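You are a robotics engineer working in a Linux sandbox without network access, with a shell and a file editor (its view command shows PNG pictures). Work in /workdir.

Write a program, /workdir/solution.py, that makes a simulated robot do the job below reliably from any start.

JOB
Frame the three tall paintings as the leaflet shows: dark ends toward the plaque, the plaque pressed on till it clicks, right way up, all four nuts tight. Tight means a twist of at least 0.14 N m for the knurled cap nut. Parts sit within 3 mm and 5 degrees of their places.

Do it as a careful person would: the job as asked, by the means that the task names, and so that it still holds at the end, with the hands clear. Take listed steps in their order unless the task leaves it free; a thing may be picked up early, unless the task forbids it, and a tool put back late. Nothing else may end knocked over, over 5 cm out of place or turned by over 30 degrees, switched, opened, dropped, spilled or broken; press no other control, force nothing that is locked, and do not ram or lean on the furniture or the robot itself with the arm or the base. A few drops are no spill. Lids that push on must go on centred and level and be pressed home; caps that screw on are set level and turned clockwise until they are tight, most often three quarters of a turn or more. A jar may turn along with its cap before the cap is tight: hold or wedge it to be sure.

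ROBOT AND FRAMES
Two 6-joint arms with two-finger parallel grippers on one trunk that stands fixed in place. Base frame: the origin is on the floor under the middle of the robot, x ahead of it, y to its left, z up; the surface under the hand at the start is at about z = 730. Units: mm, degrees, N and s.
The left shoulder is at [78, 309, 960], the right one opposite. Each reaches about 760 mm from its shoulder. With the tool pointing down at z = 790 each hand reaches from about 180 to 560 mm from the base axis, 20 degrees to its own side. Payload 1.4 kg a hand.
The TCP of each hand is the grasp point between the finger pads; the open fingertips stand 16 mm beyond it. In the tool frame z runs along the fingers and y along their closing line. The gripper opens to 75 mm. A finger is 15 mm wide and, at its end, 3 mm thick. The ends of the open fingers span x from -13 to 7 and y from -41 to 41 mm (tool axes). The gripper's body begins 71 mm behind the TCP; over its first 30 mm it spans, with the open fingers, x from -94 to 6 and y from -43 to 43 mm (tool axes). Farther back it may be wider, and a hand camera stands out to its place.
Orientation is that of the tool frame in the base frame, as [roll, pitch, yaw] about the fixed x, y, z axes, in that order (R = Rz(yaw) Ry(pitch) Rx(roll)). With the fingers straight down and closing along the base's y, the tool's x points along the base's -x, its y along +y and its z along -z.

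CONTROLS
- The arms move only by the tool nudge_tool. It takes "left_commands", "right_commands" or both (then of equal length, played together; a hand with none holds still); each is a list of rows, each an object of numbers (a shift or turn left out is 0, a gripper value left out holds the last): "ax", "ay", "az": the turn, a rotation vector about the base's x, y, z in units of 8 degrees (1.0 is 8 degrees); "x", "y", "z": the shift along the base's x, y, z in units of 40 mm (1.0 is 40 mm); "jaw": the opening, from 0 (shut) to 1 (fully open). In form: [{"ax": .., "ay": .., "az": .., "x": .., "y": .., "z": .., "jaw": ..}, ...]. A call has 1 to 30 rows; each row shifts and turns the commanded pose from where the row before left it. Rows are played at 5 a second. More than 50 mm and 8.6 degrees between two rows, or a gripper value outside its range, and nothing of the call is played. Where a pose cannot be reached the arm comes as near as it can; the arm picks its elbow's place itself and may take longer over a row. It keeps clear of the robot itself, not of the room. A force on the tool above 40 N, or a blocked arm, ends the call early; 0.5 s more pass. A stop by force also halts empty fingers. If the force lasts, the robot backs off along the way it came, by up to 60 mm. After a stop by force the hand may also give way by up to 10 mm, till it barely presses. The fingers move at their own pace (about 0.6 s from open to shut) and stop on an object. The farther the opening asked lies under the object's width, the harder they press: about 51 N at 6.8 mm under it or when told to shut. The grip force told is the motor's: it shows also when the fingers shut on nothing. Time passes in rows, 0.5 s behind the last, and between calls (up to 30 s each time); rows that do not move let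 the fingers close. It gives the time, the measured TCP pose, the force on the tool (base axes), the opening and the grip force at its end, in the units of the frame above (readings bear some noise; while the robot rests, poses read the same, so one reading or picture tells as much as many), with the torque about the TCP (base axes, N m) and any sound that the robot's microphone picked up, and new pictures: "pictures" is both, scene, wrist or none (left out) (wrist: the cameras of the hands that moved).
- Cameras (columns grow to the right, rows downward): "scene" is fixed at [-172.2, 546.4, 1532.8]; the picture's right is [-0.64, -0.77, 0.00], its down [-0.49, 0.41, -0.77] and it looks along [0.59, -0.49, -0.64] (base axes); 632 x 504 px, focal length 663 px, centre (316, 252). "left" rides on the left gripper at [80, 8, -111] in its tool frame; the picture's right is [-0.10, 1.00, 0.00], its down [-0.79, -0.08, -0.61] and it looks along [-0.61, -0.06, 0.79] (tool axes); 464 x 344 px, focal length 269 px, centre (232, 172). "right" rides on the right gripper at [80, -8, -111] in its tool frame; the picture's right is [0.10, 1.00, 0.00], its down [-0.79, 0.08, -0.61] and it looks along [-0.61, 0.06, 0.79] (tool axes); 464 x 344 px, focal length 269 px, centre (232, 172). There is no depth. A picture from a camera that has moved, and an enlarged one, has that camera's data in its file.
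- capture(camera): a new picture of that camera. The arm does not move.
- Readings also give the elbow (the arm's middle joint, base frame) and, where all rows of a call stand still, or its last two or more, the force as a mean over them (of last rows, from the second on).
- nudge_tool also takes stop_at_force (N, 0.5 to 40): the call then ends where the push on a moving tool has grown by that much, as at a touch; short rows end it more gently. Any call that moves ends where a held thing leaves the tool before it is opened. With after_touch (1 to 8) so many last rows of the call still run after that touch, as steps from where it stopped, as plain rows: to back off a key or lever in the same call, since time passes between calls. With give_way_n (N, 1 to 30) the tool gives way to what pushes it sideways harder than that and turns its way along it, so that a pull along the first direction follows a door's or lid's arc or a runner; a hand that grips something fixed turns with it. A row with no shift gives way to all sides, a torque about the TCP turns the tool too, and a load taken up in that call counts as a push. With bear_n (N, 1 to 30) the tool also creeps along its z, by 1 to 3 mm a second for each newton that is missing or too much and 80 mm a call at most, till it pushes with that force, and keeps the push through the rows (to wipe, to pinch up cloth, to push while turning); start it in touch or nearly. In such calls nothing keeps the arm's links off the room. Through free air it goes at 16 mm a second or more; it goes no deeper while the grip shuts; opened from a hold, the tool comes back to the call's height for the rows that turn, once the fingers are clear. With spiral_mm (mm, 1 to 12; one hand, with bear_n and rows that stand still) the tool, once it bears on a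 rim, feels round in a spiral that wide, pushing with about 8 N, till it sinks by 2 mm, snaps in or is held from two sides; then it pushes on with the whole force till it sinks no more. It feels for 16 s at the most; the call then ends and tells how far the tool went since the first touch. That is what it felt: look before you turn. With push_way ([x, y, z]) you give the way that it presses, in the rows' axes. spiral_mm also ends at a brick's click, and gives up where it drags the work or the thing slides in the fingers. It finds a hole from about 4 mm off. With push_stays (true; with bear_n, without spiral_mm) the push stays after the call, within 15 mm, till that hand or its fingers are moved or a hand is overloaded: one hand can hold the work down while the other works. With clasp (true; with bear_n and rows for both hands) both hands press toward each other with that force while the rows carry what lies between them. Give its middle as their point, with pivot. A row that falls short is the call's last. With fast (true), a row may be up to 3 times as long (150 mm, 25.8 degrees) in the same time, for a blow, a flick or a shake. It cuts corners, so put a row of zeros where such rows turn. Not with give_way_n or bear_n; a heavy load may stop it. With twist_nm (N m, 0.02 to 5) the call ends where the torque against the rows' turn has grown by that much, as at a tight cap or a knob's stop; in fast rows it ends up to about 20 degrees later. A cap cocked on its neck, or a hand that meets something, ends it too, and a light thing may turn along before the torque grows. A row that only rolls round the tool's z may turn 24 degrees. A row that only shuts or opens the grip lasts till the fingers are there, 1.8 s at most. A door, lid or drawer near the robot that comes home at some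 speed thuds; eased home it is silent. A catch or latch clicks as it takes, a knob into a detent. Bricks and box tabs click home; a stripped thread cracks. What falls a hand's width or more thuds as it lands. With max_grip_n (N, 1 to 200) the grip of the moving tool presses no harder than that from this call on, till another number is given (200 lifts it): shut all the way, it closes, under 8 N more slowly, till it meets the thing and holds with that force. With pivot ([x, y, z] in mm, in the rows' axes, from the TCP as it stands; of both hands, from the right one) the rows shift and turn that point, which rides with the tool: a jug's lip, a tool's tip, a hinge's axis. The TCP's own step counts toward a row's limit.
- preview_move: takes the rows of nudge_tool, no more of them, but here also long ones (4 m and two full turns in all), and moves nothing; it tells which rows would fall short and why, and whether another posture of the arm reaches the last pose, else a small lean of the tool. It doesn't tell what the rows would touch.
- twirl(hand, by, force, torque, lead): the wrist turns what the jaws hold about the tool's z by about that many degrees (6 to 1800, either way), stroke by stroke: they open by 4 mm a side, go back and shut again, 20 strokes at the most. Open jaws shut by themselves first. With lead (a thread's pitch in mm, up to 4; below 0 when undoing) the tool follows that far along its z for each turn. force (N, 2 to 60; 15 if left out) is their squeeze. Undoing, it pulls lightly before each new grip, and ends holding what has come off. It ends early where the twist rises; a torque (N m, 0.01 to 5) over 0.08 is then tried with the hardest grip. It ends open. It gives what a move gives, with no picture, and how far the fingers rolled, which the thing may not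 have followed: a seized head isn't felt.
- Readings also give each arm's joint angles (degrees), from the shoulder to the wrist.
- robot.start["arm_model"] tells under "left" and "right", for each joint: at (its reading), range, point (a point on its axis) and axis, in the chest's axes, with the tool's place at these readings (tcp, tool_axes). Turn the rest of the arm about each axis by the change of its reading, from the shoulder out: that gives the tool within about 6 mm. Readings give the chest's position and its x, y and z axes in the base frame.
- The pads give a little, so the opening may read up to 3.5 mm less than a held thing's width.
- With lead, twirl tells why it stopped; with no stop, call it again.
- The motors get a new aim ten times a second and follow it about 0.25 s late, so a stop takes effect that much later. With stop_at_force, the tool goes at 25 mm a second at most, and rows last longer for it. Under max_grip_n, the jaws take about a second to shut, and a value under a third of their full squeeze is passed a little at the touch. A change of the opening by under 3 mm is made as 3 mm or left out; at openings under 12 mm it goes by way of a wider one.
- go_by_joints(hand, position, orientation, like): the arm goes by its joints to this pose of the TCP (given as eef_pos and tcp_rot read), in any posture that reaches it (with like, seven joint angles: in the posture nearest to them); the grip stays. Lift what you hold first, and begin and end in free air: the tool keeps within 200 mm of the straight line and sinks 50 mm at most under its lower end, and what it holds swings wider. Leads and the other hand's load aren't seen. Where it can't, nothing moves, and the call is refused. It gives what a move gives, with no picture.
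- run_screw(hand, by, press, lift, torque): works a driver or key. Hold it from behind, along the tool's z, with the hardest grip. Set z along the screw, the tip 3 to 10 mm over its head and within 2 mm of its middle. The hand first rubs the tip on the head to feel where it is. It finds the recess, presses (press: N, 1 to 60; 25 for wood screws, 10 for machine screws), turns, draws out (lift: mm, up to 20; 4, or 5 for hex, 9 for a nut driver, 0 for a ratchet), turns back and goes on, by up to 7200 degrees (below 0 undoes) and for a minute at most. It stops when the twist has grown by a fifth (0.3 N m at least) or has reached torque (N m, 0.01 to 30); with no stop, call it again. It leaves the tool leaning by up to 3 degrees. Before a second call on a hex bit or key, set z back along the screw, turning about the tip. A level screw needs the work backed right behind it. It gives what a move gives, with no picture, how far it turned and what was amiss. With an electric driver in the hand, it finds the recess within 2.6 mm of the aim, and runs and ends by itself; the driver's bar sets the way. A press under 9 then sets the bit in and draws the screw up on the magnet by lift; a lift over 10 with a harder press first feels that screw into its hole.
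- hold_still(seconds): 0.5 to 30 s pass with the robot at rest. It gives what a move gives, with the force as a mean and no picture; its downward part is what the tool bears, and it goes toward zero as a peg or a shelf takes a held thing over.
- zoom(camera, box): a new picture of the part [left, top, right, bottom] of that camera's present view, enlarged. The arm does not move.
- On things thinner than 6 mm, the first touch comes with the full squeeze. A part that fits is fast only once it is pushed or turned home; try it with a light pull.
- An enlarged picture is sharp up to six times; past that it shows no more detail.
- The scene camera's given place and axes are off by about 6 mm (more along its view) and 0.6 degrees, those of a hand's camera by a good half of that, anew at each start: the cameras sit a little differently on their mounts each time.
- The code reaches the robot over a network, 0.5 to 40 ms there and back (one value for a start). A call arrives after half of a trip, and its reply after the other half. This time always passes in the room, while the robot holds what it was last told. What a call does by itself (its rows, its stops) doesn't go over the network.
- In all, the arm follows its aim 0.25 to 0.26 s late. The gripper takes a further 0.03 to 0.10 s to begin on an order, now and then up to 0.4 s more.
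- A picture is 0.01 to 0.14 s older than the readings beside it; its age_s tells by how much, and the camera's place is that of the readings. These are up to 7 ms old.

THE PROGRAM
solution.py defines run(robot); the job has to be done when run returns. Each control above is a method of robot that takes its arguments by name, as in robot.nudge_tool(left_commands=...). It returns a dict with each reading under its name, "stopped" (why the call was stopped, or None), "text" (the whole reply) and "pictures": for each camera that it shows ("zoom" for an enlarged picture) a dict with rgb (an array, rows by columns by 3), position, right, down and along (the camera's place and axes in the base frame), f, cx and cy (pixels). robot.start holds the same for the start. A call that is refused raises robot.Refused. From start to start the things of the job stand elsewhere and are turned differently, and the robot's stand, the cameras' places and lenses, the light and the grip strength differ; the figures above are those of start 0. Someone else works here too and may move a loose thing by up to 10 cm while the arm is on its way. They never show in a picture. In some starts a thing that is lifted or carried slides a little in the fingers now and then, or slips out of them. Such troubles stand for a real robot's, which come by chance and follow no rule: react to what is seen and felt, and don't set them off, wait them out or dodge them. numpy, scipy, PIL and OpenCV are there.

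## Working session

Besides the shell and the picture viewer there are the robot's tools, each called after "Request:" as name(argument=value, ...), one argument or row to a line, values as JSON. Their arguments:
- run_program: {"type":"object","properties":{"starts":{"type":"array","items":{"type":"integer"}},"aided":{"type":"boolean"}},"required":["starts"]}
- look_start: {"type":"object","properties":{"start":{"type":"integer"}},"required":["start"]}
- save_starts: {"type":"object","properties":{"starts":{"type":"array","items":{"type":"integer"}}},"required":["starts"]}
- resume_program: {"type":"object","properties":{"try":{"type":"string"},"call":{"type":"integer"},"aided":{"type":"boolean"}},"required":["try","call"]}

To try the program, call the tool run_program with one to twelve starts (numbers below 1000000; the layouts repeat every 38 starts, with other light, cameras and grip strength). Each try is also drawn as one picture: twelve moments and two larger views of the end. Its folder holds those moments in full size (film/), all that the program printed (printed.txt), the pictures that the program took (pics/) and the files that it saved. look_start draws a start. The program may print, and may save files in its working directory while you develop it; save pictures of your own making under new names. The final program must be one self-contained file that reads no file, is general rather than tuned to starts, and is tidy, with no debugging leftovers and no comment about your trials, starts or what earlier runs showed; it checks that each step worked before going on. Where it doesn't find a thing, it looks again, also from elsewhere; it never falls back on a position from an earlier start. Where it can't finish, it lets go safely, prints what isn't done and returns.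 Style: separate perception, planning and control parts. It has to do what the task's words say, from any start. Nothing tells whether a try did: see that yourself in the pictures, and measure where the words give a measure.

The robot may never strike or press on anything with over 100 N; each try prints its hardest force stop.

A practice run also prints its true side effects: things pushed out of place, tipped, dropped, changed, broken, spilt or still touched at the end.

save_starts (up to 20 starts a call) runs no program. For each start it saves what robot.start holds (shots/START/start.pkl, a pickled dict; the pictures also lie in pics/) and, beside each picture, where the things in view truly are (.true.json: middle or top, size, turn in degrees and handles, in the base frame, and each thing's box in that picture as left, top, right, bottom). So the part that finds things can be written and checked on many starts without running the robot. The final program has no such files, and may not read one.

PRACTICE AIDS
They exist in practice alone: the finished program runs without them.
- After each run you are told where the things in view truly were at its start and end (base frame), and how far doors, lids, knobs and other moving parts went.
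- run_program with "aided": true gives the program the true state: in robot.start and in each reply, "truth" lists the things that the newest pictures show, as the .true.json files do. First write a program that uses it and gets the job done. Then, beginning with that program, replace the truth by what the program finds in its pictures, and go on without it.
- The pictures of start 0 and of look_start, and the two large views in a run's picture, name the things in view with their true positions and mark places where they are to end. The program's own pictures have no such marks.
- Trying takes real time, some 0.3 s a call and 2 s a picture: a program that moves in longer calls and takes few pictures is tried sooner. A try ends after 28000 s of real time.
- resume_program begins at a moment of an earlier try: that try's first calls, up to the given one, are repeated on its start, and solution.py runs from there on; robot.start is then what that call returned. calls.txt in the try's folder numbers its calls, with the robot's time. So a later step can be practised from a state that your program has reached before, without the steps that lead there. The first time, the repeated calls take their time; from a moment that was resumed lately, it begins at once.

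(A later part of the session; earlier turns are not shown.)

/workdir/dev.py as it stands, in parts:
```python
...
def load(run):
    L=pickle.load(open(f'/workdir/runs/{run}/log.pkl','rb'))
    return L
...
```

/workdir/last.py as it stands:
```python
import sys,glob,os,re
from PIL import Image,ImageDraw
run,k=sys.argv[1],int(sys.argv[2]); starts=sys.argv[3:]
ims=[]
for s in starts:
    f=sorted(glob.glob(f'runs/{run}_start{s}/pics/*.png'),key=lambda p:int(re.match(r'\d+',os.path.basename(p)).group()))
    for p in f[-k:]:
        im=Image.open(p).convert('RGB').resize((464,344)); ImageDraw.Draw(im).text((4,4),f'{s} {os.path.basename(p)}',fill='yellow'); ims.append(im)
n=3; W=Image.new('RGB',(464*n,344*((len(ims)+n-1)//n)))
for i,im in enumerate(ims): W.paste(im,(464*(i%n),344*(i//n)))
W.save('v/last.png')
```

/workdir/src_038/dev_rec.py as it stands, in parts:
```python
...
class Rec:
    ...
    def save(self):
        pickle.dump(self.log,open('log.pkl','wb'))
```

Request:
run_program(
  starts=[138,139,140,141,142,143,144,145,146,147,148,149],
)

```text
start 138: the program ran to its end; ended at 2915 s after 2138 calls; force stops 0; side effects: none; picture: runs/039_start138/film.png
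truly, at the start (base frame, mm): frame back board middle [464.0, -124.0, 752.0], turned 98.0 degrees; mounting cleat middle [330.0, -307.0, 745.0], turned -99.0 degrees; tall orange painting middle [500.0, -410.0, 746.0], turned -90.0 degrees; mounting cleat middle [352.0, -384.0, 745.0], turned -90.0 degrees; tall pink painting middle [498.0, -517.0, 746.0], turned 176.0 degrees; mounting cleat middle [352.0, -450.0, 745.0], turned -90.0 degrees; tall blue painting middle [500.0, -328.0, 746.0], turned -90.0 degrees; long frame rail middle [430.0, 261.0, 750.0], turned 0.0 degrees; short frame rail middle [430.0, 165.0, 750.0], turned 0.0 degrees; long frame rail middle [430.0, 213.0, 750.0], turned 0.0 degrees; short frame rail middle [430.0, 117.0, 750.0], turned 0.0 degrees; title plaque middle [370.0, -515.0, 745.0], turned 128.0 degrees; knurled cap nut middle [369.0, 70.0, 746.0], turned 68.0 degrees; knurled cap nut middle [403.0, 60.0, 746.0], turned -90.0 degrees; knurled cap nut middle [475.0, 66.0, 746.0], turned 119.0 degrees; knurled cap nut middle [511.0, 60.0, 746.0], turned -90.0 degrees
truly, at the end (base frame, mm): frame back board middle [399.0, -137.0, 752.0], turned 98.0 degrees; tall orange painting middle [397.0, -201.0, 755.0], turned 98.0 degrees; tall pink painting middle [389.0, -139.0, 755.0], turned 98.0 degrees; tall blue painting middle [380.0, -76.0, 755.0], turned 98.0 degrees; long frame rail middle [488.0, -124.0, 753.0], turned -82.0 degrees; short frame rail middle [414.0, -245.0, 753.0], turned -172.0 degrees; long frame rail middle [310.0, -149.0, 753.0], turned -82.0 degrees; short frame rail middle [383.0, -28.0, 753.0], turned 8.0 degrees; title plaque middle [465.0, -127.0, 748.0], turned 98.0 degrees; knurled cap nut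 middle [295.0, -40.0, 773.0], turned -22.0 degrees; knurled cap nut middle [325.0, -258.0, 773.0], turned 167.0 degrees; knurled cap nut middle [473.0, -15.0, 773.0], turned 174.0 degrees; knurled cap nut middle [504.0, -233.0, 773.0], turned -158.0 degrees; canvas board middle [430.0, -410.0, 734.0], turned -90.0 degrees; frame rail board middle [430.0, 155.0, 734.0], turned -90.0 degrees; red tea towel middle [677.0, -565.0, 748.0], its own corners [[714.0, -529.0, 731.0], [626.0, -496.0, 754.0], [590.0, -537.0, 733.0], [682.0, -694.0, 731.0]], 33% lying open
The triptych is framed.

start 139: the program ran to its end; ended at 2562 s after 1897 calls; force stops 0; side effects: none; picture: runs/039_start139/film.png
truly, at the start (base frame, mm): frame back board middle [463.0, 24.0, 752.0], turned -95.0 degrees; mounting cleat middle [402.0, -168.0, 745.0], turned -90.0 degrees; tall orange painting middle [550.0, -260.0, 746.0], turned -90.0 degrees; mounting cleat middle [402.0, -234.0, 745.0], turned -90.0 degrees; tall pink painting middle [539.0, -374.0, 746.0], turned -133.0 degrees; mounting cleat middle [402.0, -300.0, 745.0], turned -90.0 degrees; tall blue painting middle [550.0, -178.0, 746.0], turned -90.0 degrees; long frame rail middle [413.0, 450.0, 748.0], turned -14.0 degrees; short frame rail middle [396.0, 308.0, 750.0], turned -180.0 degrees; long frame rail middle [480.0, 363.0, 750.0], turned 0.0 degrees; short frame rail middle [480.0, 267.0, 750.0], turned 0.0 degrees; title plaque middle [402.0, -358.0, 745.0], turned 0.0 degrees; knurled cap nut middle [333.0, 211.0, 738.0], turned -169.0 degrees; knurled cap nut middle [439.0, 231.0, 746.0], turned -118.0 degrees; knurled cap nut middle [479.0, 201.0, 746.0], turned 73.0 degrees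; knurled cap nut middle [567.0, 198.0, 746.0], turned 155.0 degrees
truly, at the end (base frame, mm): frame back board middle [388.0, 22.0, 752.0], turned -91.0 degrees; tall orange painting middle [399.0, 85.0, 755.0], turned -92.0 degrees; tall pink painting middle [398.0, 21.0, 755.0], turned -91.0 degrees; tall blue painting middle [395.0, -43.0, 755.0], turned -91.0 degrees; long frame rail middle [297.0, 24.0, 753.0], turned -91.0 degrees; short frame rail middle [390.0, 132.0, 753.0], turned 179.0 degrees; long frame rail middle [477.0, 20.0, 753.0], turned -91.0 degrees; short frame rail middle [385.0, -88.0, 753.0], turned -1.0 degrees; title plaque middle [322.0, 23.0, 748.0], turned -91.0 degrees; knurled cap nut middle [300.0, 134.0, 773.0], turned -168.0 degrees; knurled cap nut middle [480.0, 130.0, 773.0], turned -67.0 degrees; knurled cap nut middle [475.0, -90.0, 773.0], turned 102.0 degrees; knurled cap nut middle [295.0, -86.0, 773.0], turned 61.0 degrees; frame rail board middle [480.0, 305.0, 734.0], turned -90.0 degrees; canvas board middle [480.0, -260.0, 734.0], turned -90.0 degrees
Trying again: the plaque is no longer where it was
The triptych is framed.

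start 140: the program ran to its end; ended at 2653 s after 1947 calls; force stops 0; side effects: none; picture: runs/039_start140/film.png
truly, at the start (base frame, mm): frame back board middle [500.0, -80.0, 752.0], turned -90.0 degrees; mounting cleat middle [408.0, -237.0, 745.0], turned 99.0 degrees; tall orange painting middle [550.0, -360.0, 746.0], turned -90.0 degrees; mounting cleat middle [402.0, -334.0, 745.0], turned -90.0 degrees; tall pink painting middle [550.0, -442.0, 746.0], turned -90.0 degrees; mounting cleat middle [402.0, -400.0, 745.0], turned -90.0 degrees; tall blue painting middle [550.0, -278.0, 746.0], turned -90.0 degrees; long frame rail middle [514.0, 309.0, 750.0], turned -6.0 degrees; short frame rail middle [505.0, 214.0, 750.0], turned -6.0 degrees; long frame rail middle [510.0, 261.0, 750.0], turned -6.0 degrees; short frame rail middle [500.0, 166.0, 750.0], turned -6.0 degrees; title plaque middle [359.0, -468.0, 745.0], turned -175.0 degrees; knurled cap nut middle [376.0, 210.0, 746.0], turned 180.0 degrees; knurled cap nut middle [467.0, 112.0, 746.0], turned -96.0 degrees; knurled cap nut middle [504.0, 124.0, 746.0], turned -126.0 degrees; knurled cap nut middle [574.0, 101.0, 746.0], turned -96.0 degrees
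truly, at the end (base frame, mm): frame back board middle [386.0, -59.0, 752.0], turned -91.0 degrees; tall orange painting middle [397.0, 4.0, 755.0], turned -91.0 degrees; tall pink painting middle [397.0, -60.0, 755.0], turned -91.0 degrees; tall blue painting middle [394.0, -124.0, 755.0], turned -91.0 degrees; long frame rail middle [296.0, -57.0, 753.0], turned -91.0 degrees; short frame rail middle [389.0, 50.0, 753.0], turned -1.0 degrees; long frame rail middle [477.0, -61.0, 753.0], turned -91.0 degrees; short frame rail middle [384.0, -169.0, 753.0], turned -1.0 degrees; title plaque middle [321.0, -58.0, 748.0], turned -92.0 degrees; knurled cap nut middle [299.0, 53.0, 773.0], turned -164.0 degrees; knurled cap nut middle [474.0, -171.0, 773.0], turned -166.0 degrees; knurled cap nut middle [479.0, 49.0, 773.0], turned 8.0 degrees; knurled cap nut middle [294.0, -167.0, 773.0], turned -146.0 degrees; canvas board middle [480.0, -360.0, 734.0], turned -90.0 degrees; frame rail board middle [504.0, 204.0, 734.0], turned -96.0 degrees
The triptych is framed.

start 141: the program ran to its end; ended at 2817 s after 2035 calls; force stops 0; side effects: none; picture: runs/039_start141/film.png
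truly, at the start (base frame, mm): frame back board middle [514.0, -86.0, 752.0], turned -89.0 degrees; mounting cleat middle [364.0, -284.0, 745.0], turned 91.0 degrees; tall orange painting middle [550.0, -360.0, 746.0], turned -90.0 degrees; mounting cleat middle [402.0, -334.0, 745.0], turned -90.0 degrees; tall pink painting middle [550.0, -442.0, 746.0], turned -90.0 degrees; mounting cleat middle [402.0, -400.0, 745.0], turned -90.0 degrees; tall blue painting middle [550.0, -278.0, 746.0], turned -90.0 degrees; long frame rail middle [423.0, 347.0, 748.0], turned -146.0 degrees; short frame rail middle [467.0, 212.0, 750.0], turned 5.0 degrees; long frame rail middle [329.0, 105.0, 747.0], turned 87.0 degrees; short frame rail middle [509.0, 248.0, 750.0], turned -176.0 degrees; title plaque middle [402.0, -458.0, 745.0], turned 0.0 degrees; knurled cap nut middle [389.0, 143.0, 746.0], turned -158.0 degrees; knurled cap nut middle [449.0, 105.0, 746.0], turned -85.0 degrees; knurled cap nut middle [502.0, 110.0, 746.0], turned -85.0 degrees; knurled cap nut middle [548.0, 97.0, 746.0], turned -109.0 degrees
truly, at the end (base frame, mm): frame back board middle [381.0, -71.0, 752.0], turned -90.0 degrees; tall orange painting middle [391.0, -8.0, 755.0], turned -90.0 degrees; tall pink painting middle [392.0, -72.0, 755.0], turned -90.0 degrees; tall blue painting middle [391.0, -135.0, 755.0], turned -90.0 degrees; long frame rail middle [291.0, -70.0, 753.0], turned 90.0 degrees; short frame rail middle [381.0, -181.0, 753.0], turned 180.0 degrees; long frame rail middle [472.0, -71.0, 753.0], turned 90.0 degrees; short frame rail middle [382.0, 39.0, 753.0], turned 180.0 degrees; title plaque middle [315.0, -71.0, 748.0], turned -91.0 degrees; knurled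 cap nut middle [292.0, 39.0, 773.0], turned -140.0 degrees; knurled cap nut middle [471.0, -182.0, 773.0], turned -85.0 degrees; knurled cap nut middle [291.0, -181.0, 773.0], turned -119.0 degrees; canvas board middle [480.0, -360.0, 734.0], turned -90.0 degrees; frame rail board middle [467.0, 202.0, 734.0], turned -85.0 degrees
The triptych is framed.

start 142: the program ran to its end; ended at 2890 s after 2119 calls; force stops 0; side effects: none; picture: runs/039_start142/film.png
truly, at the start (base frame, mm): frame back board middle [465.0, -30.0, 752.0], turned 164.0 degrees; mounting cleat middle [402.0, -218.0, 745.0], turned -90.0 degrees; tall orange painting middle [550.0, -310.0, 746.0], turned -90.0 degrees; mounting cleat middle [402.0, -284.0, 745.0], turned -90.0 degrees; tall pink painting middle [550.0, -392.0, 746.0], turned -90.0 degrees; mounting cleat middle [402.0, -350.0, 745.0], turned -90.0 degrees; tall blue painting middle [550.0, -228.0, 746.0], turned -90.0 degrees; long frame rail middle [514.0, 389.0, 749.0], turned 11.0 degrees; short frame rail middle [409.0, 265.0, 750.0], turned 178.0 degrees; long frame rail middle [480.0, 313.0, 750.0], turned 0.0 degrees; short frame rail middle [480.0, 217.0, 750.0], turned 0.0 degrees; title plaque middle [344.0, -396.0, 745.0], turned -9.0 degrees; knurled cap nut middle [319.0, 183.0, 738.0], turned -136.0 degrees; knurled cap nut middle [453.0, 160.0, 746.0], turned -90.0 degrees; knurled cap nut middle [520.0, 161.0, 746.0], turned 57.0 degrees; knurled cap nut middle [573.0, 159.0, 746.0], turned 13.0 degrees
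truly, at the end (base frame, mm): frame back board middle [400.0, -29.0, 752.0], turned 178.0 degrees; tall orange painting middle [463.0, -41.0, 755.0], turned 178.0 degrees; tall pink painting middle [401.0, -39.0, 755.0], turned 179.0 degrees; tall blue painting middle [335.0, -37.0, 755.0], turned 178.0 degrees; long frame rail middle [403.0, 61.0, 753.0], turned -2.0 degrees; short frame rail middle [510.0, -32.0, 753.0], turned 88.0 degrees; long frame rail middle [398.0, -119.0, 753.0], turned -2.0 degrees; short frame rail middle [291.0, -25.0, 753.0], turned -92.0 degrees; title plaque middle [402.0, 37.0, 748.0], turned 178.0 degrees; knurled cap nut middle [288.0, -115.0, 773.0], turned -153.0 degrees; knurled cap nut middle [508.0, -122.0, 773.0], turned -39.0 degrees; knurled cap nut middle [513.0, 58.0, 773.0], turned 95.0 degrees; knurled cap nut middle [293.0, 64.0, 773.0], turned -51.0 degrees; canvas board middle [480.0, -310.0, 734.0], turned -90.0 degrees; frame rail board middle [480.0, 255.0, 734.0], turned -90.0 degrees
The triptych is framed.

start 143: the program ran to its end; ended at 3099 s after 2233 calls; force stops 0; side effects: none; picture: runs/039_start143/film.png
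truly, at the start (base frame, mm): frame back board middle [392.0, 3.0, 752.0], turned -170.0 degrees; mounting cleat middle [352.0, -168.0, 745.0], turned -90.0 degrees; tall orange painting middle [500.0, -260.0, 746.0], turned -90.0 degrees; mounting cleat middle [352.0, -234.0, 745.0], turned -90.0 degrees; tall pink painting middle [485.0, -360.0, 746.0], turned -78.0 degrees; mounting cleat middle [352.0, -300.0, 745.0], turned -90.0 degrees; tall blue painting middle [500.0, -178.0, 746.0], turned -90.0 degrees; long frame rail middle [356.0, 442.0, 747.0], turned 172.0 degrees; short frame rail middle [427.0, 309.0, 750.0], turned -2.0 degrees; long frame rail middle [429.0, 357.0, 750.0], turned -2.0 degrees; short frame rail middle [435.0, 250.0, 750.0], turned 170.0 degrees; title plaque middle [352.0, -358.0, 745.0], turned 0.0 degrees; knurled cap nut middle [279.0, 245.0, 739.0], turned -99.0 degrees; knurled cap nut middle [397.0, 205.0, 746.0], turned -92.0 degrees; knurled cap nut middle [451.0, 203.0, 746.0], turned -92.0 degrees; knurled cap nut middle [505.0, 202.0, 746.0], turned -92.0 degrees
truly, at the end (base frame, mm): frame back board middle [381.0, -5.0, 752.0], turned -178.0 degrees; tall orange painting middle [445.0, -14.0, 755.0], turned -178.0 degrees; tall pink painting middle [381.0, -16.0, 755.0], turned -178.0 degrees; tall blue painting middle [317.0, -18.0, 755.0], turned -178.0 degrees; long frame rail middle [378.0, 85.0, 753.0], turned -178.0 degrees; short frame rail middle [491.0, -1.0, 753.0], turned -88.0 degrees; long frame rail middle [384.0, -95.0, 753.0], turned 2.0 degrees; short frame rail middle [272.0, -9.0, 753.0], turned 92.0 degrees; title plaque middle [379.0, 61.0, 748.0], turned -179.0 degrees; knurled cap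 nut middle [268.0, 81.0, 773.0], turned -30.0 degrees; knurled cap nut middle [275.0, -99.0, 773.0], turned -141.0 degrees; knurled cap nut middle [495.0, -91.0, 773.0], turned -110.0 degrees; knurled cap nut middle [488.0, 89.0, 773.0], turned -39.0 degrees; frame rail board middle [427.0, 299.0, 734.0], turned -92.0 degrees; canvas board middle [430.0, -260.0, 734.0], turned -90.0 degrees; red tea towel middle [677.0, -415.0, 748.0], its own corners [[714.0, -379.0, 731.0], [626.0, -346.0, 754.0], [590.0, -387.0, 733.0], [682.0, -544.0, 731.0]], 33% lying open
Trying again: the fingers didn't get around the nut
The triptych is framed.

start 144: the program ran to its end; ended at 3023 s after 2215 calls; force stops 0; side effects: none; picture: runs/039_start144/film.png
truly, at the start (base frame, mm): frame back board middle [538.0, -133.0, 752.0], turned -90.0 degrees; mounting cleat middle [452.0, -318.0, 745.0], turned -90.0 degrees; tall orange painting middle [600.0, -410.0, 746.0], turned -90.0 degrees; mounting cleat middle [452.0, -384.0, 745.0], turned -90.0 degrees; tall pink painting middle [600.0, -492.0, 746.0], turned -90.0 degrees; mounting cleat middle [452.0, -450.0, 745.0], turned -90.0 degrees; tall blue painting middle [600.0, -328.0, 746.0], turned -90.0 degrees; long frame rail middle [525.0, 253.0, 750.0], turned 4.0 degrees; short frame rail middle [531.0, 157.0, 750.0], turned 4.0 degrees; long frame rail middle [528.0, 205.0, 750.0], turned 4.0 degrees; short frame rail middle [534.0, 109.0, 750.0], turned 4.0 degrees; title plaque middle [452.0, -508.0, 745.0], turned 0.0 degrees; knurled cap nut middle [428.0, 45.0, 746.0], turned 61.0 degrees; knurled cap nut middle [476.0, 48.0, 746.0], turned 43.0 degrees; knurled cap nut middle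 [565.0, 54.0, 746.0], turned -86.0 degrees; knurled cap nut middle [619.0, 58.0, 746.0], turned -86.0 degrees
truly, at the end (base frame, mm): frame back board middle [418.0, -150.0, 752.0], turned -92.0 degrees; tall orange painting middle [429.0, -87.0, 755.0], turned -92.0 degrees; tall pink painting middle [429.0, -151.0, 755.0], turned -92.0 degrees; tall blue painting middle [425.0, -215.0, 755.0], turned -92.0 degrees; long frame rail middle [328.0, -147.0, 753.0], turned -92.0 degrees; short frame rail middle [420.0, -40.0, 753.0], turned -2.0 degrees; long frame rail middle [508.0, -153.0, 753.0], turned -92.0 degrees; short frame rail middle [415.0, -260.0, 753.0], turned -2.0 degrees; title plaque middle [352.0, -148.0, 748.0], turned -93.0 degrees; knurled cap nut middle [331.0, -37.0, 773.0], turned 17.0 degrees; knurled cap nut middle [504.0, -263.0, 773.0], turned 68.0 degrees; knurled cap nut middle [511.0, -43.0, 773.0], turned -101.0 degrees; knurled cap nut middle [324.0, -257.0, 773.0], turned -74.0 degrees; canvas board middle [530.0, -410.0, 734.0], turned -90.0 degrees
The triptych is framed.

start 145: the program ran to its end; ended at 3037 s after 2223 calls; force stops 0; side effects: none; picture: runs/039_start145/film.png
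truly, at the start (base frame, mm): frame back board middle [441.0, -68.0, 752.0], turned -92.0 degrees; mounting cleat middle [352.0, -268.0, 745.0], turned -90.0 degrees; tall orange painting middle [500.0, -360.0, 746.0], turned -90.0 degrees; mounting cleat middle [352.0, -334.0, 745.0], turned -90.0 degrees; tall pink painting middle [488.0, -475.0, 746.0], turned 19.0 degrees; mounting cleat middle [352.0, -400.0, 745.0], turned -90.0 degrees; tall blue painting middle [500.0, -278.0, 746.0], turned -90.0 degrees; long frame rail middle [443.0, 310.0, 750.0], turned 1.0 degrees; short frame rail middle [444.0, 214.0, 750.0], turned 1.0 degrees; long frame rail middle [443.0, 262.0, 750.0], turned 1.0 degrees; short frame rail middle [444.0, 166.0, 750.0], turned 1.0 degrees; title plaque middle [352.0, -458.0, 745.0], turned 0.0 degrees; knurled cap nut middle [331.0, 122.0, 746.0], turned 153.0 degrees; knurled cap nut middle [384.0, 120.0, 746.0], turned -170.0 degrees; knurled cap nut middle [472.0, 109.0, 746.0], turned -89.0 degrees; knurled cap nut middle [526.0, 110.0, 746.0], turned -89.0 degrees
truly, at the end (base frame, mm): frame back board middle [379.0, -55.0, 752.0], turned -88.0 degrees; tall orange painting middle [387.0, 9.0, 755.0], turned -88.0 degrees; tall pink painting middle [390.0, -55.0, 755.0], turned -88.0 degrees; tall blue painting middle [391.0, -118.0, 755.0], turned -88.0 degrees; long frame rail middle [289.0, -57.0, 753.0], turned -88.0 degrees; short frame rail middle [376.0, 55.0, 753.0], turned 1.0 degrees; long frame rail middle [469.0, -52.0, 753.0], turned -88.0 degrees; short frame rail middle [382.0, -164.0, 753.0], turned 2.0 degrees; title plaque middle [313.0, -57.0, 748.0], turned -88.0 degrees; knurled cap nut middle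 [286.0, 53.0, 773.0], turned -111.0 degrees; knurled cap nut middle [292.0, -167.0, 773.0], turned -154.0 degrees; knurled cap nut middle [472.0, -162.0, 773.0], turned -83.0 degrees; canvas board middle [430.0, -360.0, 734.0], turned -90.0 degrees; frame rail board middle [444.0, 204.0, 734.0], turned -89.0 degrees; red tea towel middle [677.0, -515.0, 748.0], its own corners [[714.0, -479.0, 731.0], [626.0, -446.0, 754.0], [590.0, -487.0, 733.0], [682.0, -644.0, 731.0]], 33% lying open
Trying again: the arm was stopped (stopped in row 5 (left hand): the held thing left the tool; the commanded pose is now the measured one)
The triptych is framed.

start 146: the program ran to its end; ended at 2829 s after 2087 calls; force stops 0; side effects: none; picture: runs/039_start146/film.png
truly, at the start (base frame, mm): frame back board middle [510.0, 68.0, 752.0], turned -180.0 degrees; mounting cleat middle [402.0, -118.0, 745.0], turned -90.0 degrees; tall orange painting middle [550.0, -210.0, 746.0], turned -90.0 degrees; mounting cleat middle [402.0, -184.0, 745.0], turned -90.0 degrees; tall pink painting middle [550.0, -292.0, 746.0], turned -90.0 degrees; mounting cleat middle [355.0, -249.0, 745.0], turned 96.0 degrees; tall blue painting middle [550.0, -128.0, 746.0], turned -90.0 degrees; long frame rail middle [527.0, 492.0, 749.0], turned 13.0 degrees; short frame rail middle [471.0, 363.0, 750.0], turned 1.0 degrees; long frame rail middle [470.0, 411.0, 750.0], turned 1.0 degrees; short frame rail middle [472.0, 315.0, 750.0], turned 1.0 degrees; title plaque middle [419.0, -319.0, 745.0], turned -117.0 degrees; knurled cap nut middle [321.0, 338.0, 739.0], turned 94.0 degrees; knurled cap nut middle [429.0, 245.0, 746.0], turned 92.0 degrees; knurled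 cap nut middle [516.0, 243.0, 746.0], turned 34.0 degrees; knurled cap nut middle [554.0, 260.0, 746.0], turned -89.0 degrees
truly, at the end (base frame, mm): frame back board middle [396.0, 52.0, 752.0], turned -178.0 degrees; tall orange painting middle [460.0, 43.0, 755.0], turned -178.0 degrees; tall pink painting middle [396.0, 41.0, 755.0], turned -178.0 degrees; tall blue painting middle [332.0, 39.0, 755.0], turned -178.0 degrees; long frame rail middle [393.0, 142.0, 753.0], turned 2.0 degrees; short frame rail middle [505.0, 56.0, 753.0], turned -88.0 degrees; long frame rail middle [398.0, -37.0, 753.0], turned 2.0 degrees; short frame rail middle [286.0, 49.0, 753.0], turned -88.0 degrees; title plaque middle [394.0, 118.0, 748.0], turned -178.0 degrees; knurled cap nut middle [283.0, 139.0, 773.0], turned -167.0 degrees; knurled cap nut middle [288.0, -41.0, 773.0], turned 81.0 degrees; knurled cap nut middle [503.0, 145.0, 773.0], turned -53.0 degrees; knurled cap nut middle [508.0, -35.0, 773.0], turned -51.0 degrees; frame rail board middle [471.0, 353.0, 734.0], turned -89.0 degrees; canvas board middle [480.0, -210.0, 734.0], turned -90.0 degrees
The triptych is framed.

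start 147: the program ran to its end; ended at 2778 s after 2069 calls; force stops 0; side effects: none; picture: runs/039_start147/film.png
truly, at the start (base frame, mm): frame back board middle [535.0, -67.0, 752.0], turned -93.0 degrees; mounting cleat middle [402.0, -268.0, 745.0], turned -90.0 degrees; tall orange painting middle [550.0, -360.0, 746.0], turned -90.0 degrees; mounting cleat middle [402.0, -334.0, 745.0], turned -90.0 degrees; tall pink painting middle [546.0, -467.0, 746.0], turned 21.0 degrees; mounting cleat middle [402.0, -400.0, 745.0], turned -90.0 degrees; tall blue painting middle [550.0, -278.0, 746.0], turned -90.0 degrees; long frame rail middle [505.0, 323.0, 750.0], turned -4.0 degrees; short frame rail middle [499.0, 227.0, 750.0], turned -4.0 degrees; long frame rail middle [502.0, 275.0, 750.0], turned -4.0 degrees; short frame rail middle [496.0, 179.0, 750.0], turned -4.0 degrees; title plaque middle [375.0, -472.0, 745.0], turned 33.0 degrees; knurled cap nut middle [326.0, 131.0, 738.0], turned 165.0 degrees; knurled cap nut middle [480.0, 116.0, 746.0], turned -130.0 degrees; knurled cap nut middle [519.0, 121.0, 746.0], turned -94.0 degrees; knurled cap nut middle [577.0, 107.0, 746.0], turned 107.0 degrees
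truly, at the end (base frame, mm): frame back board middle [382.0, -52.0, 752.0], turned -91.0 degrees; tall pink painting middle [393.0, -53.0, 755.0], turned -91.0 degrees; tall blue painting middle [390.0, -116.0, 755.0], turned -90.0 degrees; long frame rail middle [291.0, -50.0, 753.0], turned -91.0 degrees; long frame rail middle [472.0, -53.0, 753.0], turned -91.0 degrees; short frame rail middle [381.0, -161.0, 753.0], turned -1.0 degrees; title plaque middle [316.0, -51.0, 748.0], turned -91.0 degrees; knurled cap nut middle [471.0, -163.0, 773.0], turned -109.0 degrees; knurled cap nut middle [291.0, -161.0, 773.0], turned 13.0 degrees; canvas board middle [480.0, -360.0, 734.0], turned -90.0 degrees; frame rail board middle [498.0, 217.0, 734.0], turned -94.0 degrees
Trying again: the cleat is no longer where it was
The triptych is framed.

start 148: the program ran to its end; ended at 2902 s after 2154 calls; force stops 0; side effects: none; picture: runs/039_start148/film.png
truly, at the start (base frame, mm): frame back board middle [571.0, -79.0, 752.0], turned -87.0 degrees; mounting cleat middle [450.0, -267.0, 745.0], turned -88.0 degrees; tall orange painting middle [601.0, -355.0, 746.0], turned -88.0 degrees; mounting cleat middle [452.0, -333.0, 745.0], turned -88.0 degrees; tall pink painting middle [603.0, -437.0, 746.0], turned -88.0 degrees; mounting cleat middle [454.0, -399.0, 745.0], turned -88.0 degrees; tall blue painting middle [599.0, -273.0, 746.0], turned -88.0 degrees; long frame rail middle [558.0, 368.0, 739.0], turned -4.0 degrees; short frame rail middle [530.0, 215.0, 750.0], turned 0.0 degrees; long frame rail middle [530.0, 263.0, 750.0], turned 0.0 degrees; short frame rail middle [530.0, 167.0, 750.0], turned 0.0 degrees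; title plaque middle [455.0, -457.0, 745.0], turned 2.0 degrees; knurled cap nut middle [399.0, 101.0, 746.0], turned 14.0 degrees; knurled cap nut middle [505.0, 87.0, 746.0], turned -105.0 degrees; knurled cap nut middle [543.0, 78.0, 746.0], turned 163.0 degrees; knurled cap nut middle [611.0, 110.0, 746.0], turned -90.0 degrees
truly, at the end (base frame, mm): frame back board middle [424.0, -73.0, 752.0], turned -88.0 degrees; tall orange painting middle [431.0, -9.0, 755.0], turned -88.0 degrees; tall pink painting middle [435.0, -73.0, 755.0], turned -88.0 degrees; tall blue painting middle [436.0, -137.0, 755.0], turned -87.0 degrees; long frame rail middle [334.0, -76.0, 753.0], turned -88.0 degrees; short frame rail middle [420.0, 37.0, 753.0], turned 2.0 degrees; long frame rail middle [514.0, -69.0, 753.0], turned -88.0 degrees; short frame rail middle [429.0, -182.0, 753.0], turned -178.0 degrees; title plaque middle [358.0, -75.0, 748.0], turned -88.0 degrees; knurled cap nut middle [330.0, 34.0, 773.0], turned 121.0 degrees; knurled cap nut middle [510.0, 40.0, 773.0], turned -63.0 degrees; knurled cap nut middle [518.0, -180.0, 773.0], turned 129.0 degrees; knurled cap nut middle [338.0, -186.0, 773.0], turned -119.0 degrees; canvas board middle [531.0, -357.0, 734.0], turned -88.0 degrees; frame rail board middle [530.0, 205.0, 734.0], turned -90.0 degrees
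The triptych is framed.

start 149: the program ran to its end; ended at 3239 s after 2392 calls; force stops 0; side effects: none; picture: runs/039_start149/film.png
truly, at the start (base frame, mm): frame back board middle [528.0, -33.0, 752.0], turned -95.0 degrees; mounting cleat middle [399.0, -214.0, 745.0], turned 68.0 degrees; tall orange painting middle [600.0, -310.0, 746.0], turned -90.0 degrees; mounting cleat middle [452.0, -284.0, 745.0], turned -90.0 degrees; tall pink painting middle [600.0, -392.0, 746.0], turned -90.0 degrees; mounting cleat middle [452.0, -350.0, 745.0], turned -90.0 degrees; tall blue painting middle [600.0, -228.0, 746.0], turned -90.0 degrees; long frame rail middle [530.0, 361.0, 750.0], turned 0.0 degrees; short frame rail middle [369.0, 134.0, 739.0], turned 89.0 degrees; long frame rail middle [530.0, 313.0, 750.0], turned 0.0 degrees; short frame rail middle [530.0, 217.0, 750.0], turned 0.0 degrees; title plaque middle [452.0, -408.0, 745.0], turned 0.0 degrees; knurled cap nut middle [459.0, 144.0, 746.0], turned -94.0 degrees; knurled cap nut middle [503.0, 160.0, 746.0], turned -90.0 degrees; knurled cap nut middle [557.0, 160.0, 746.0], turned -90.0 degrees; knurled cap nut middle [605.0, 259.0, 746.0], turned -140.0 degrees
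truly, at the end (base frame, mm): frame back board middle [418.0, -37.0, 752.0], turned -94.0 degrees; tall orange painting middle [433.0, 26.0, 755.0], turned -94.0 degrees; tall pink painting middle [429.0, -38.0, 755.0], turned -94.0 degrees; mounting cleat middle [424.0, -101.0, 748.0], turned -94.0 degrees; tall blue painting middle [424.0, -101.0, 755.0], turned -94.0 degrees; long frame rail middle [328.0, -30.0, 753.0], turned -94.0 degrees; short frame rail middle [426.0, 73.0, 753.0], turned 176.0 degrees; long frame rail middle [508.0, -43.0, 753.0], turned -94.0 degrees; short frame rail middle [410.0, -146.0, 753.0], turned -4.0 degrees; title plaque middle [352.0, -32.0, 748.0], turned -95.0 degrees; knurled cap nut middle [500.0, -153.0, 773.0], turned -123.0 degrees; knurled cap nut middle [336.0, 80.0, 773.0], turned 5.0 degrees; knurled cap nut middle [516.0, 66.0, 773.0], turned -97.0 degrees; knurled cap nut middle [320.0, -140.0, 773.0], turned -173.0 degrees; canvas board middle [530.0, -310.0, 734.0], turned -90.0 degrees; frame rail board middle [530.0, 255.0, 734.0], turned -90.0 degrees
The triptych is framed.
```

```bash
cd /workdir; python3 last.py 039 3 141 145 147; cat > meas.py <<'E'
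import numpy as np
D={138:[(399,-137,98),(397,-201,98),(389,-139,98),(380,-76,98),(465,-127,98)],
139:[(388,22,-91),(399,85,-92),(398,21,-91),(395,-43,-91),(322,23,-91)],
140:[(386,-59,-91),(397,4,-91),(397,-60,-91),(394,-124,-91),(321,-58,-92)],
141:[(381,-71,-90),(391,-8,-90),(392,-72,-90),(391,-135,-90),(315,-71,-91)],
142:[(400,-29,178),(463,-41,178),(401,-39,179),(335,-37,178),(402,37,178)],
143:[(381,-5,-178),(445,-14,-178),(381,-16,-178),(317,-18,-178),(379,61,-179)],
144:[(418,-150,-92),(429,-87,-92),(429,-151,-92),(425,-215,-92),(352,-148,-93)],
145:[(379,-55,-88),(387,9,-88),(390,-55,-88),(391,-118,-88),(313,-57,-88)],
146:[(396,52,-178),(460,43,-178),(396,41,-178),(332,39,-178),(394,118,-178)],
147:[(382,-52,-91),None,(393,-53,-91),(390,-116,-90),(316,-51,-91)],
148:[(424,-73,-88),(431,-9,-88),(435,-73,-88),(436,-137,-87),(358,-75,-88)],
149:[(418,-37,-94),(433,26,-94),(429,-38,-94),(424,-101,-94),(352,-32,-95)]}
for s,(b,*P) in D.items():
    a=np.radians(b[2]); R=np.array([[np.cos(a),np.sin(a)],[-np.sin(a),np.cos(a)]])
    print(s,[(round(float(np.linalg.norm(R@(np.array(p[:2])-b[:2])-n)),1),p[2]-b[2]) for p,n in zip(P,[(-64,10),(0,10),(64,10),(0,-66)]) if p])
E
python3 meas.py
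```

```text
138 [(1.3, 0), (0.6, 0), (1.0, 0), (1.0, 0)]
139 [(0.8, -1), (0.8, 0), (2.1, 0), (0.2, 0)]
140 [(0.8, 0), (1.3, 0), (1.2, 0), (1.0, -1)]
141 [(1.0, 0), (1.4, 0), (0.0, 0), (0.0, -1)]
142 [(0.7, 0), (1.3, 1), (0.7, 0), (0.3, 0)]
143 [(1.3, 0), (1.1, 0), (0.9, 0), (0.3, -1)]
144 [(1.4, 0), (1.2, 0), (1.0, 0), (0.3, -1)]
145 [(0.4, 0), (1.1, 0), (0.7, 0), (0.3, 0)]
146 [(1.3, 0), (1.1, 0), (0.9, 0), (0.3, 0)]
147 [(1.3, 0), (0.9, 1), (0.2, 0)]
148 [(0.8, 0), (1.1, 0), (0.4, 1), (0.3, 0)]
149 [(0.6, 0), (1.1, 0), (0.7, 0), (0.4, -1)]
```

View /workdir/v/last.png

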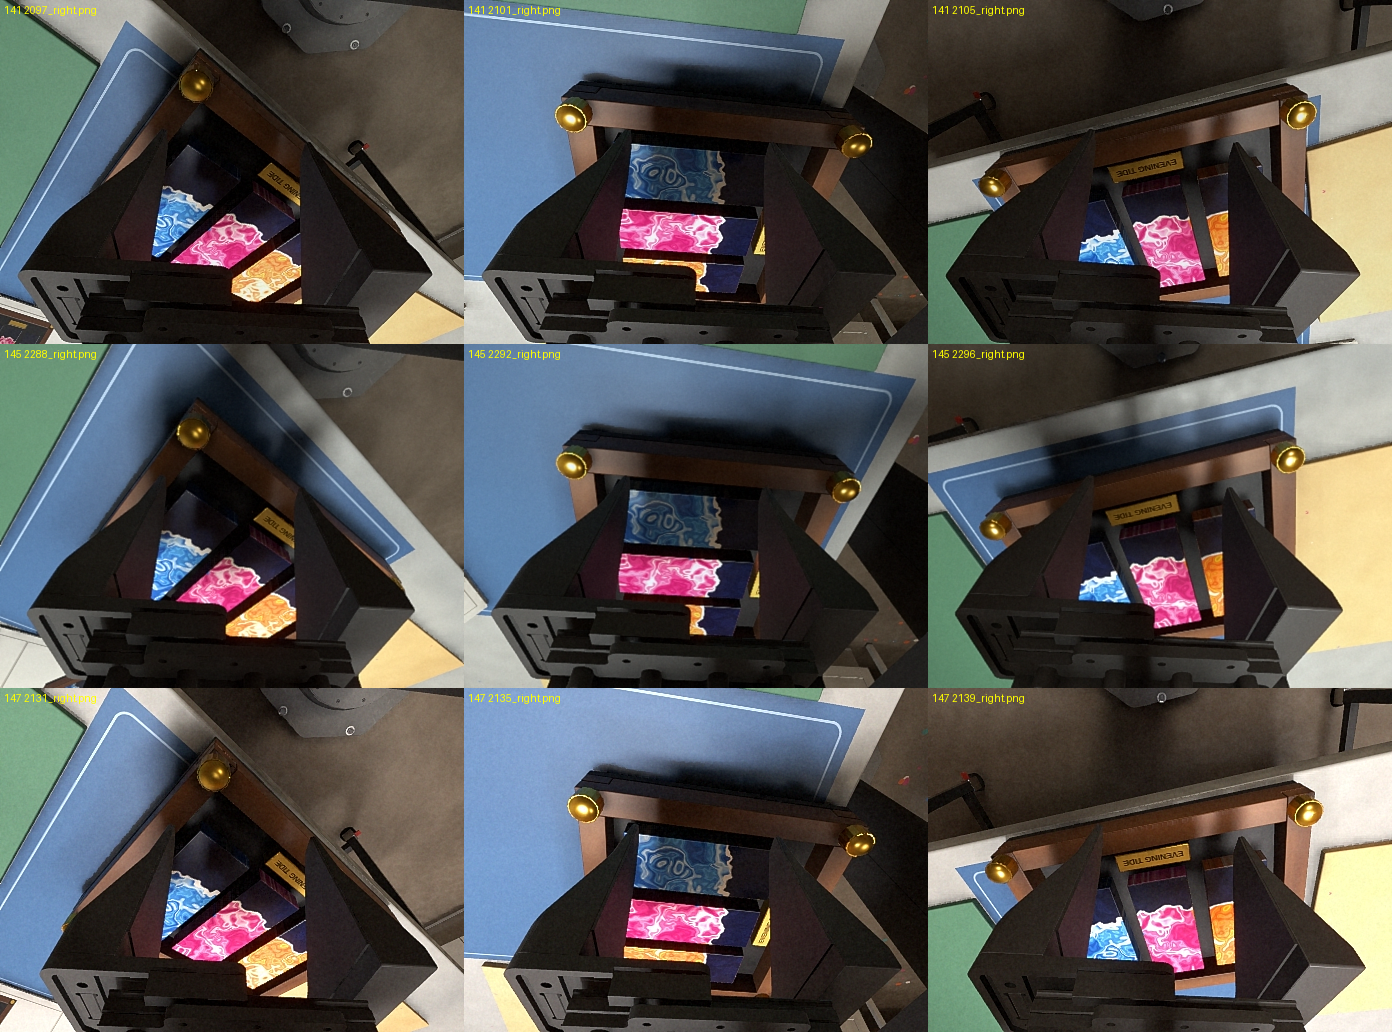

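```bash
cd /workdir && cat > last2.py <<'E'
import glob,os,re,json,numpy as np
from PIL import Image,ImageDraw
ims=[]
for s,P in ((141,(471,39,773)),(145,(466,58,773)),(147,(474,57,773))):
    f=sorted(glob.glob(f'runs/039_start{s}/pics/*.png'),key=lambda p:int(re.match(r'\d+',os.path.basename(p)).group()))
    hits=[]
    for p in f:
        j=p[:-4]+'.json'
        if not os.path.exists(j) or 'zoom' not in p: continue
        d=json.load(open(j))
        try: c=np.array(P)-d['position']; z=c@d['along']; u=d['cx']+d['f']*(c@d['right'])/z; v=d['cy']+d['f']*(c@d['down'])/z
        except Exception as e: print(d); raise
        w,h=Image.open(p).size
        if z<260 and 0.15*w<u<0.85*w and 0.1*h<v<0.9*h: hits.append(p)
    print(s,len(hits),hits[-3:])
    for p in hits[-2:]+[sorted(glob.glob(f'runs/039_start{s}/film/*.png'))[-1]]:
        im=Image.open(p).convert('RGB').resize((464,344)); ImageDraw.Draw(im).text((4,4),f'{s} {os.path.basename(p)}',fill='yellow'); ims.append(im)
n=3; W=Image.new('RGB',(464*n,344*((len(ims)+n-1)//n)))
for i,im in enumerate(ims): W.paste(im,(464*(i%n),344*(i//n)))
W.save('v/last.png')
E
python3 last2.py
```

```text
141 25 ['runs/039_start141/pics/1794_zoom.png', 'runs/039_start141/pics/1811_zoom.png', 'runs/039_start141/pics/1821_zoom.png']
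145 28 ['runs/039_start145/pics/1913_zoom.png', 'runs/039_start145/pics/1941_zoom.png', 'runs/039_start145/pics/1959_zoom.png']
147 23 ['runs/039_start147/pics/1774_zoom.png', 'runs/039_start147/pics/1800_zoom.png', 'runs/039_start147/pics/1823_zoom.png']
```

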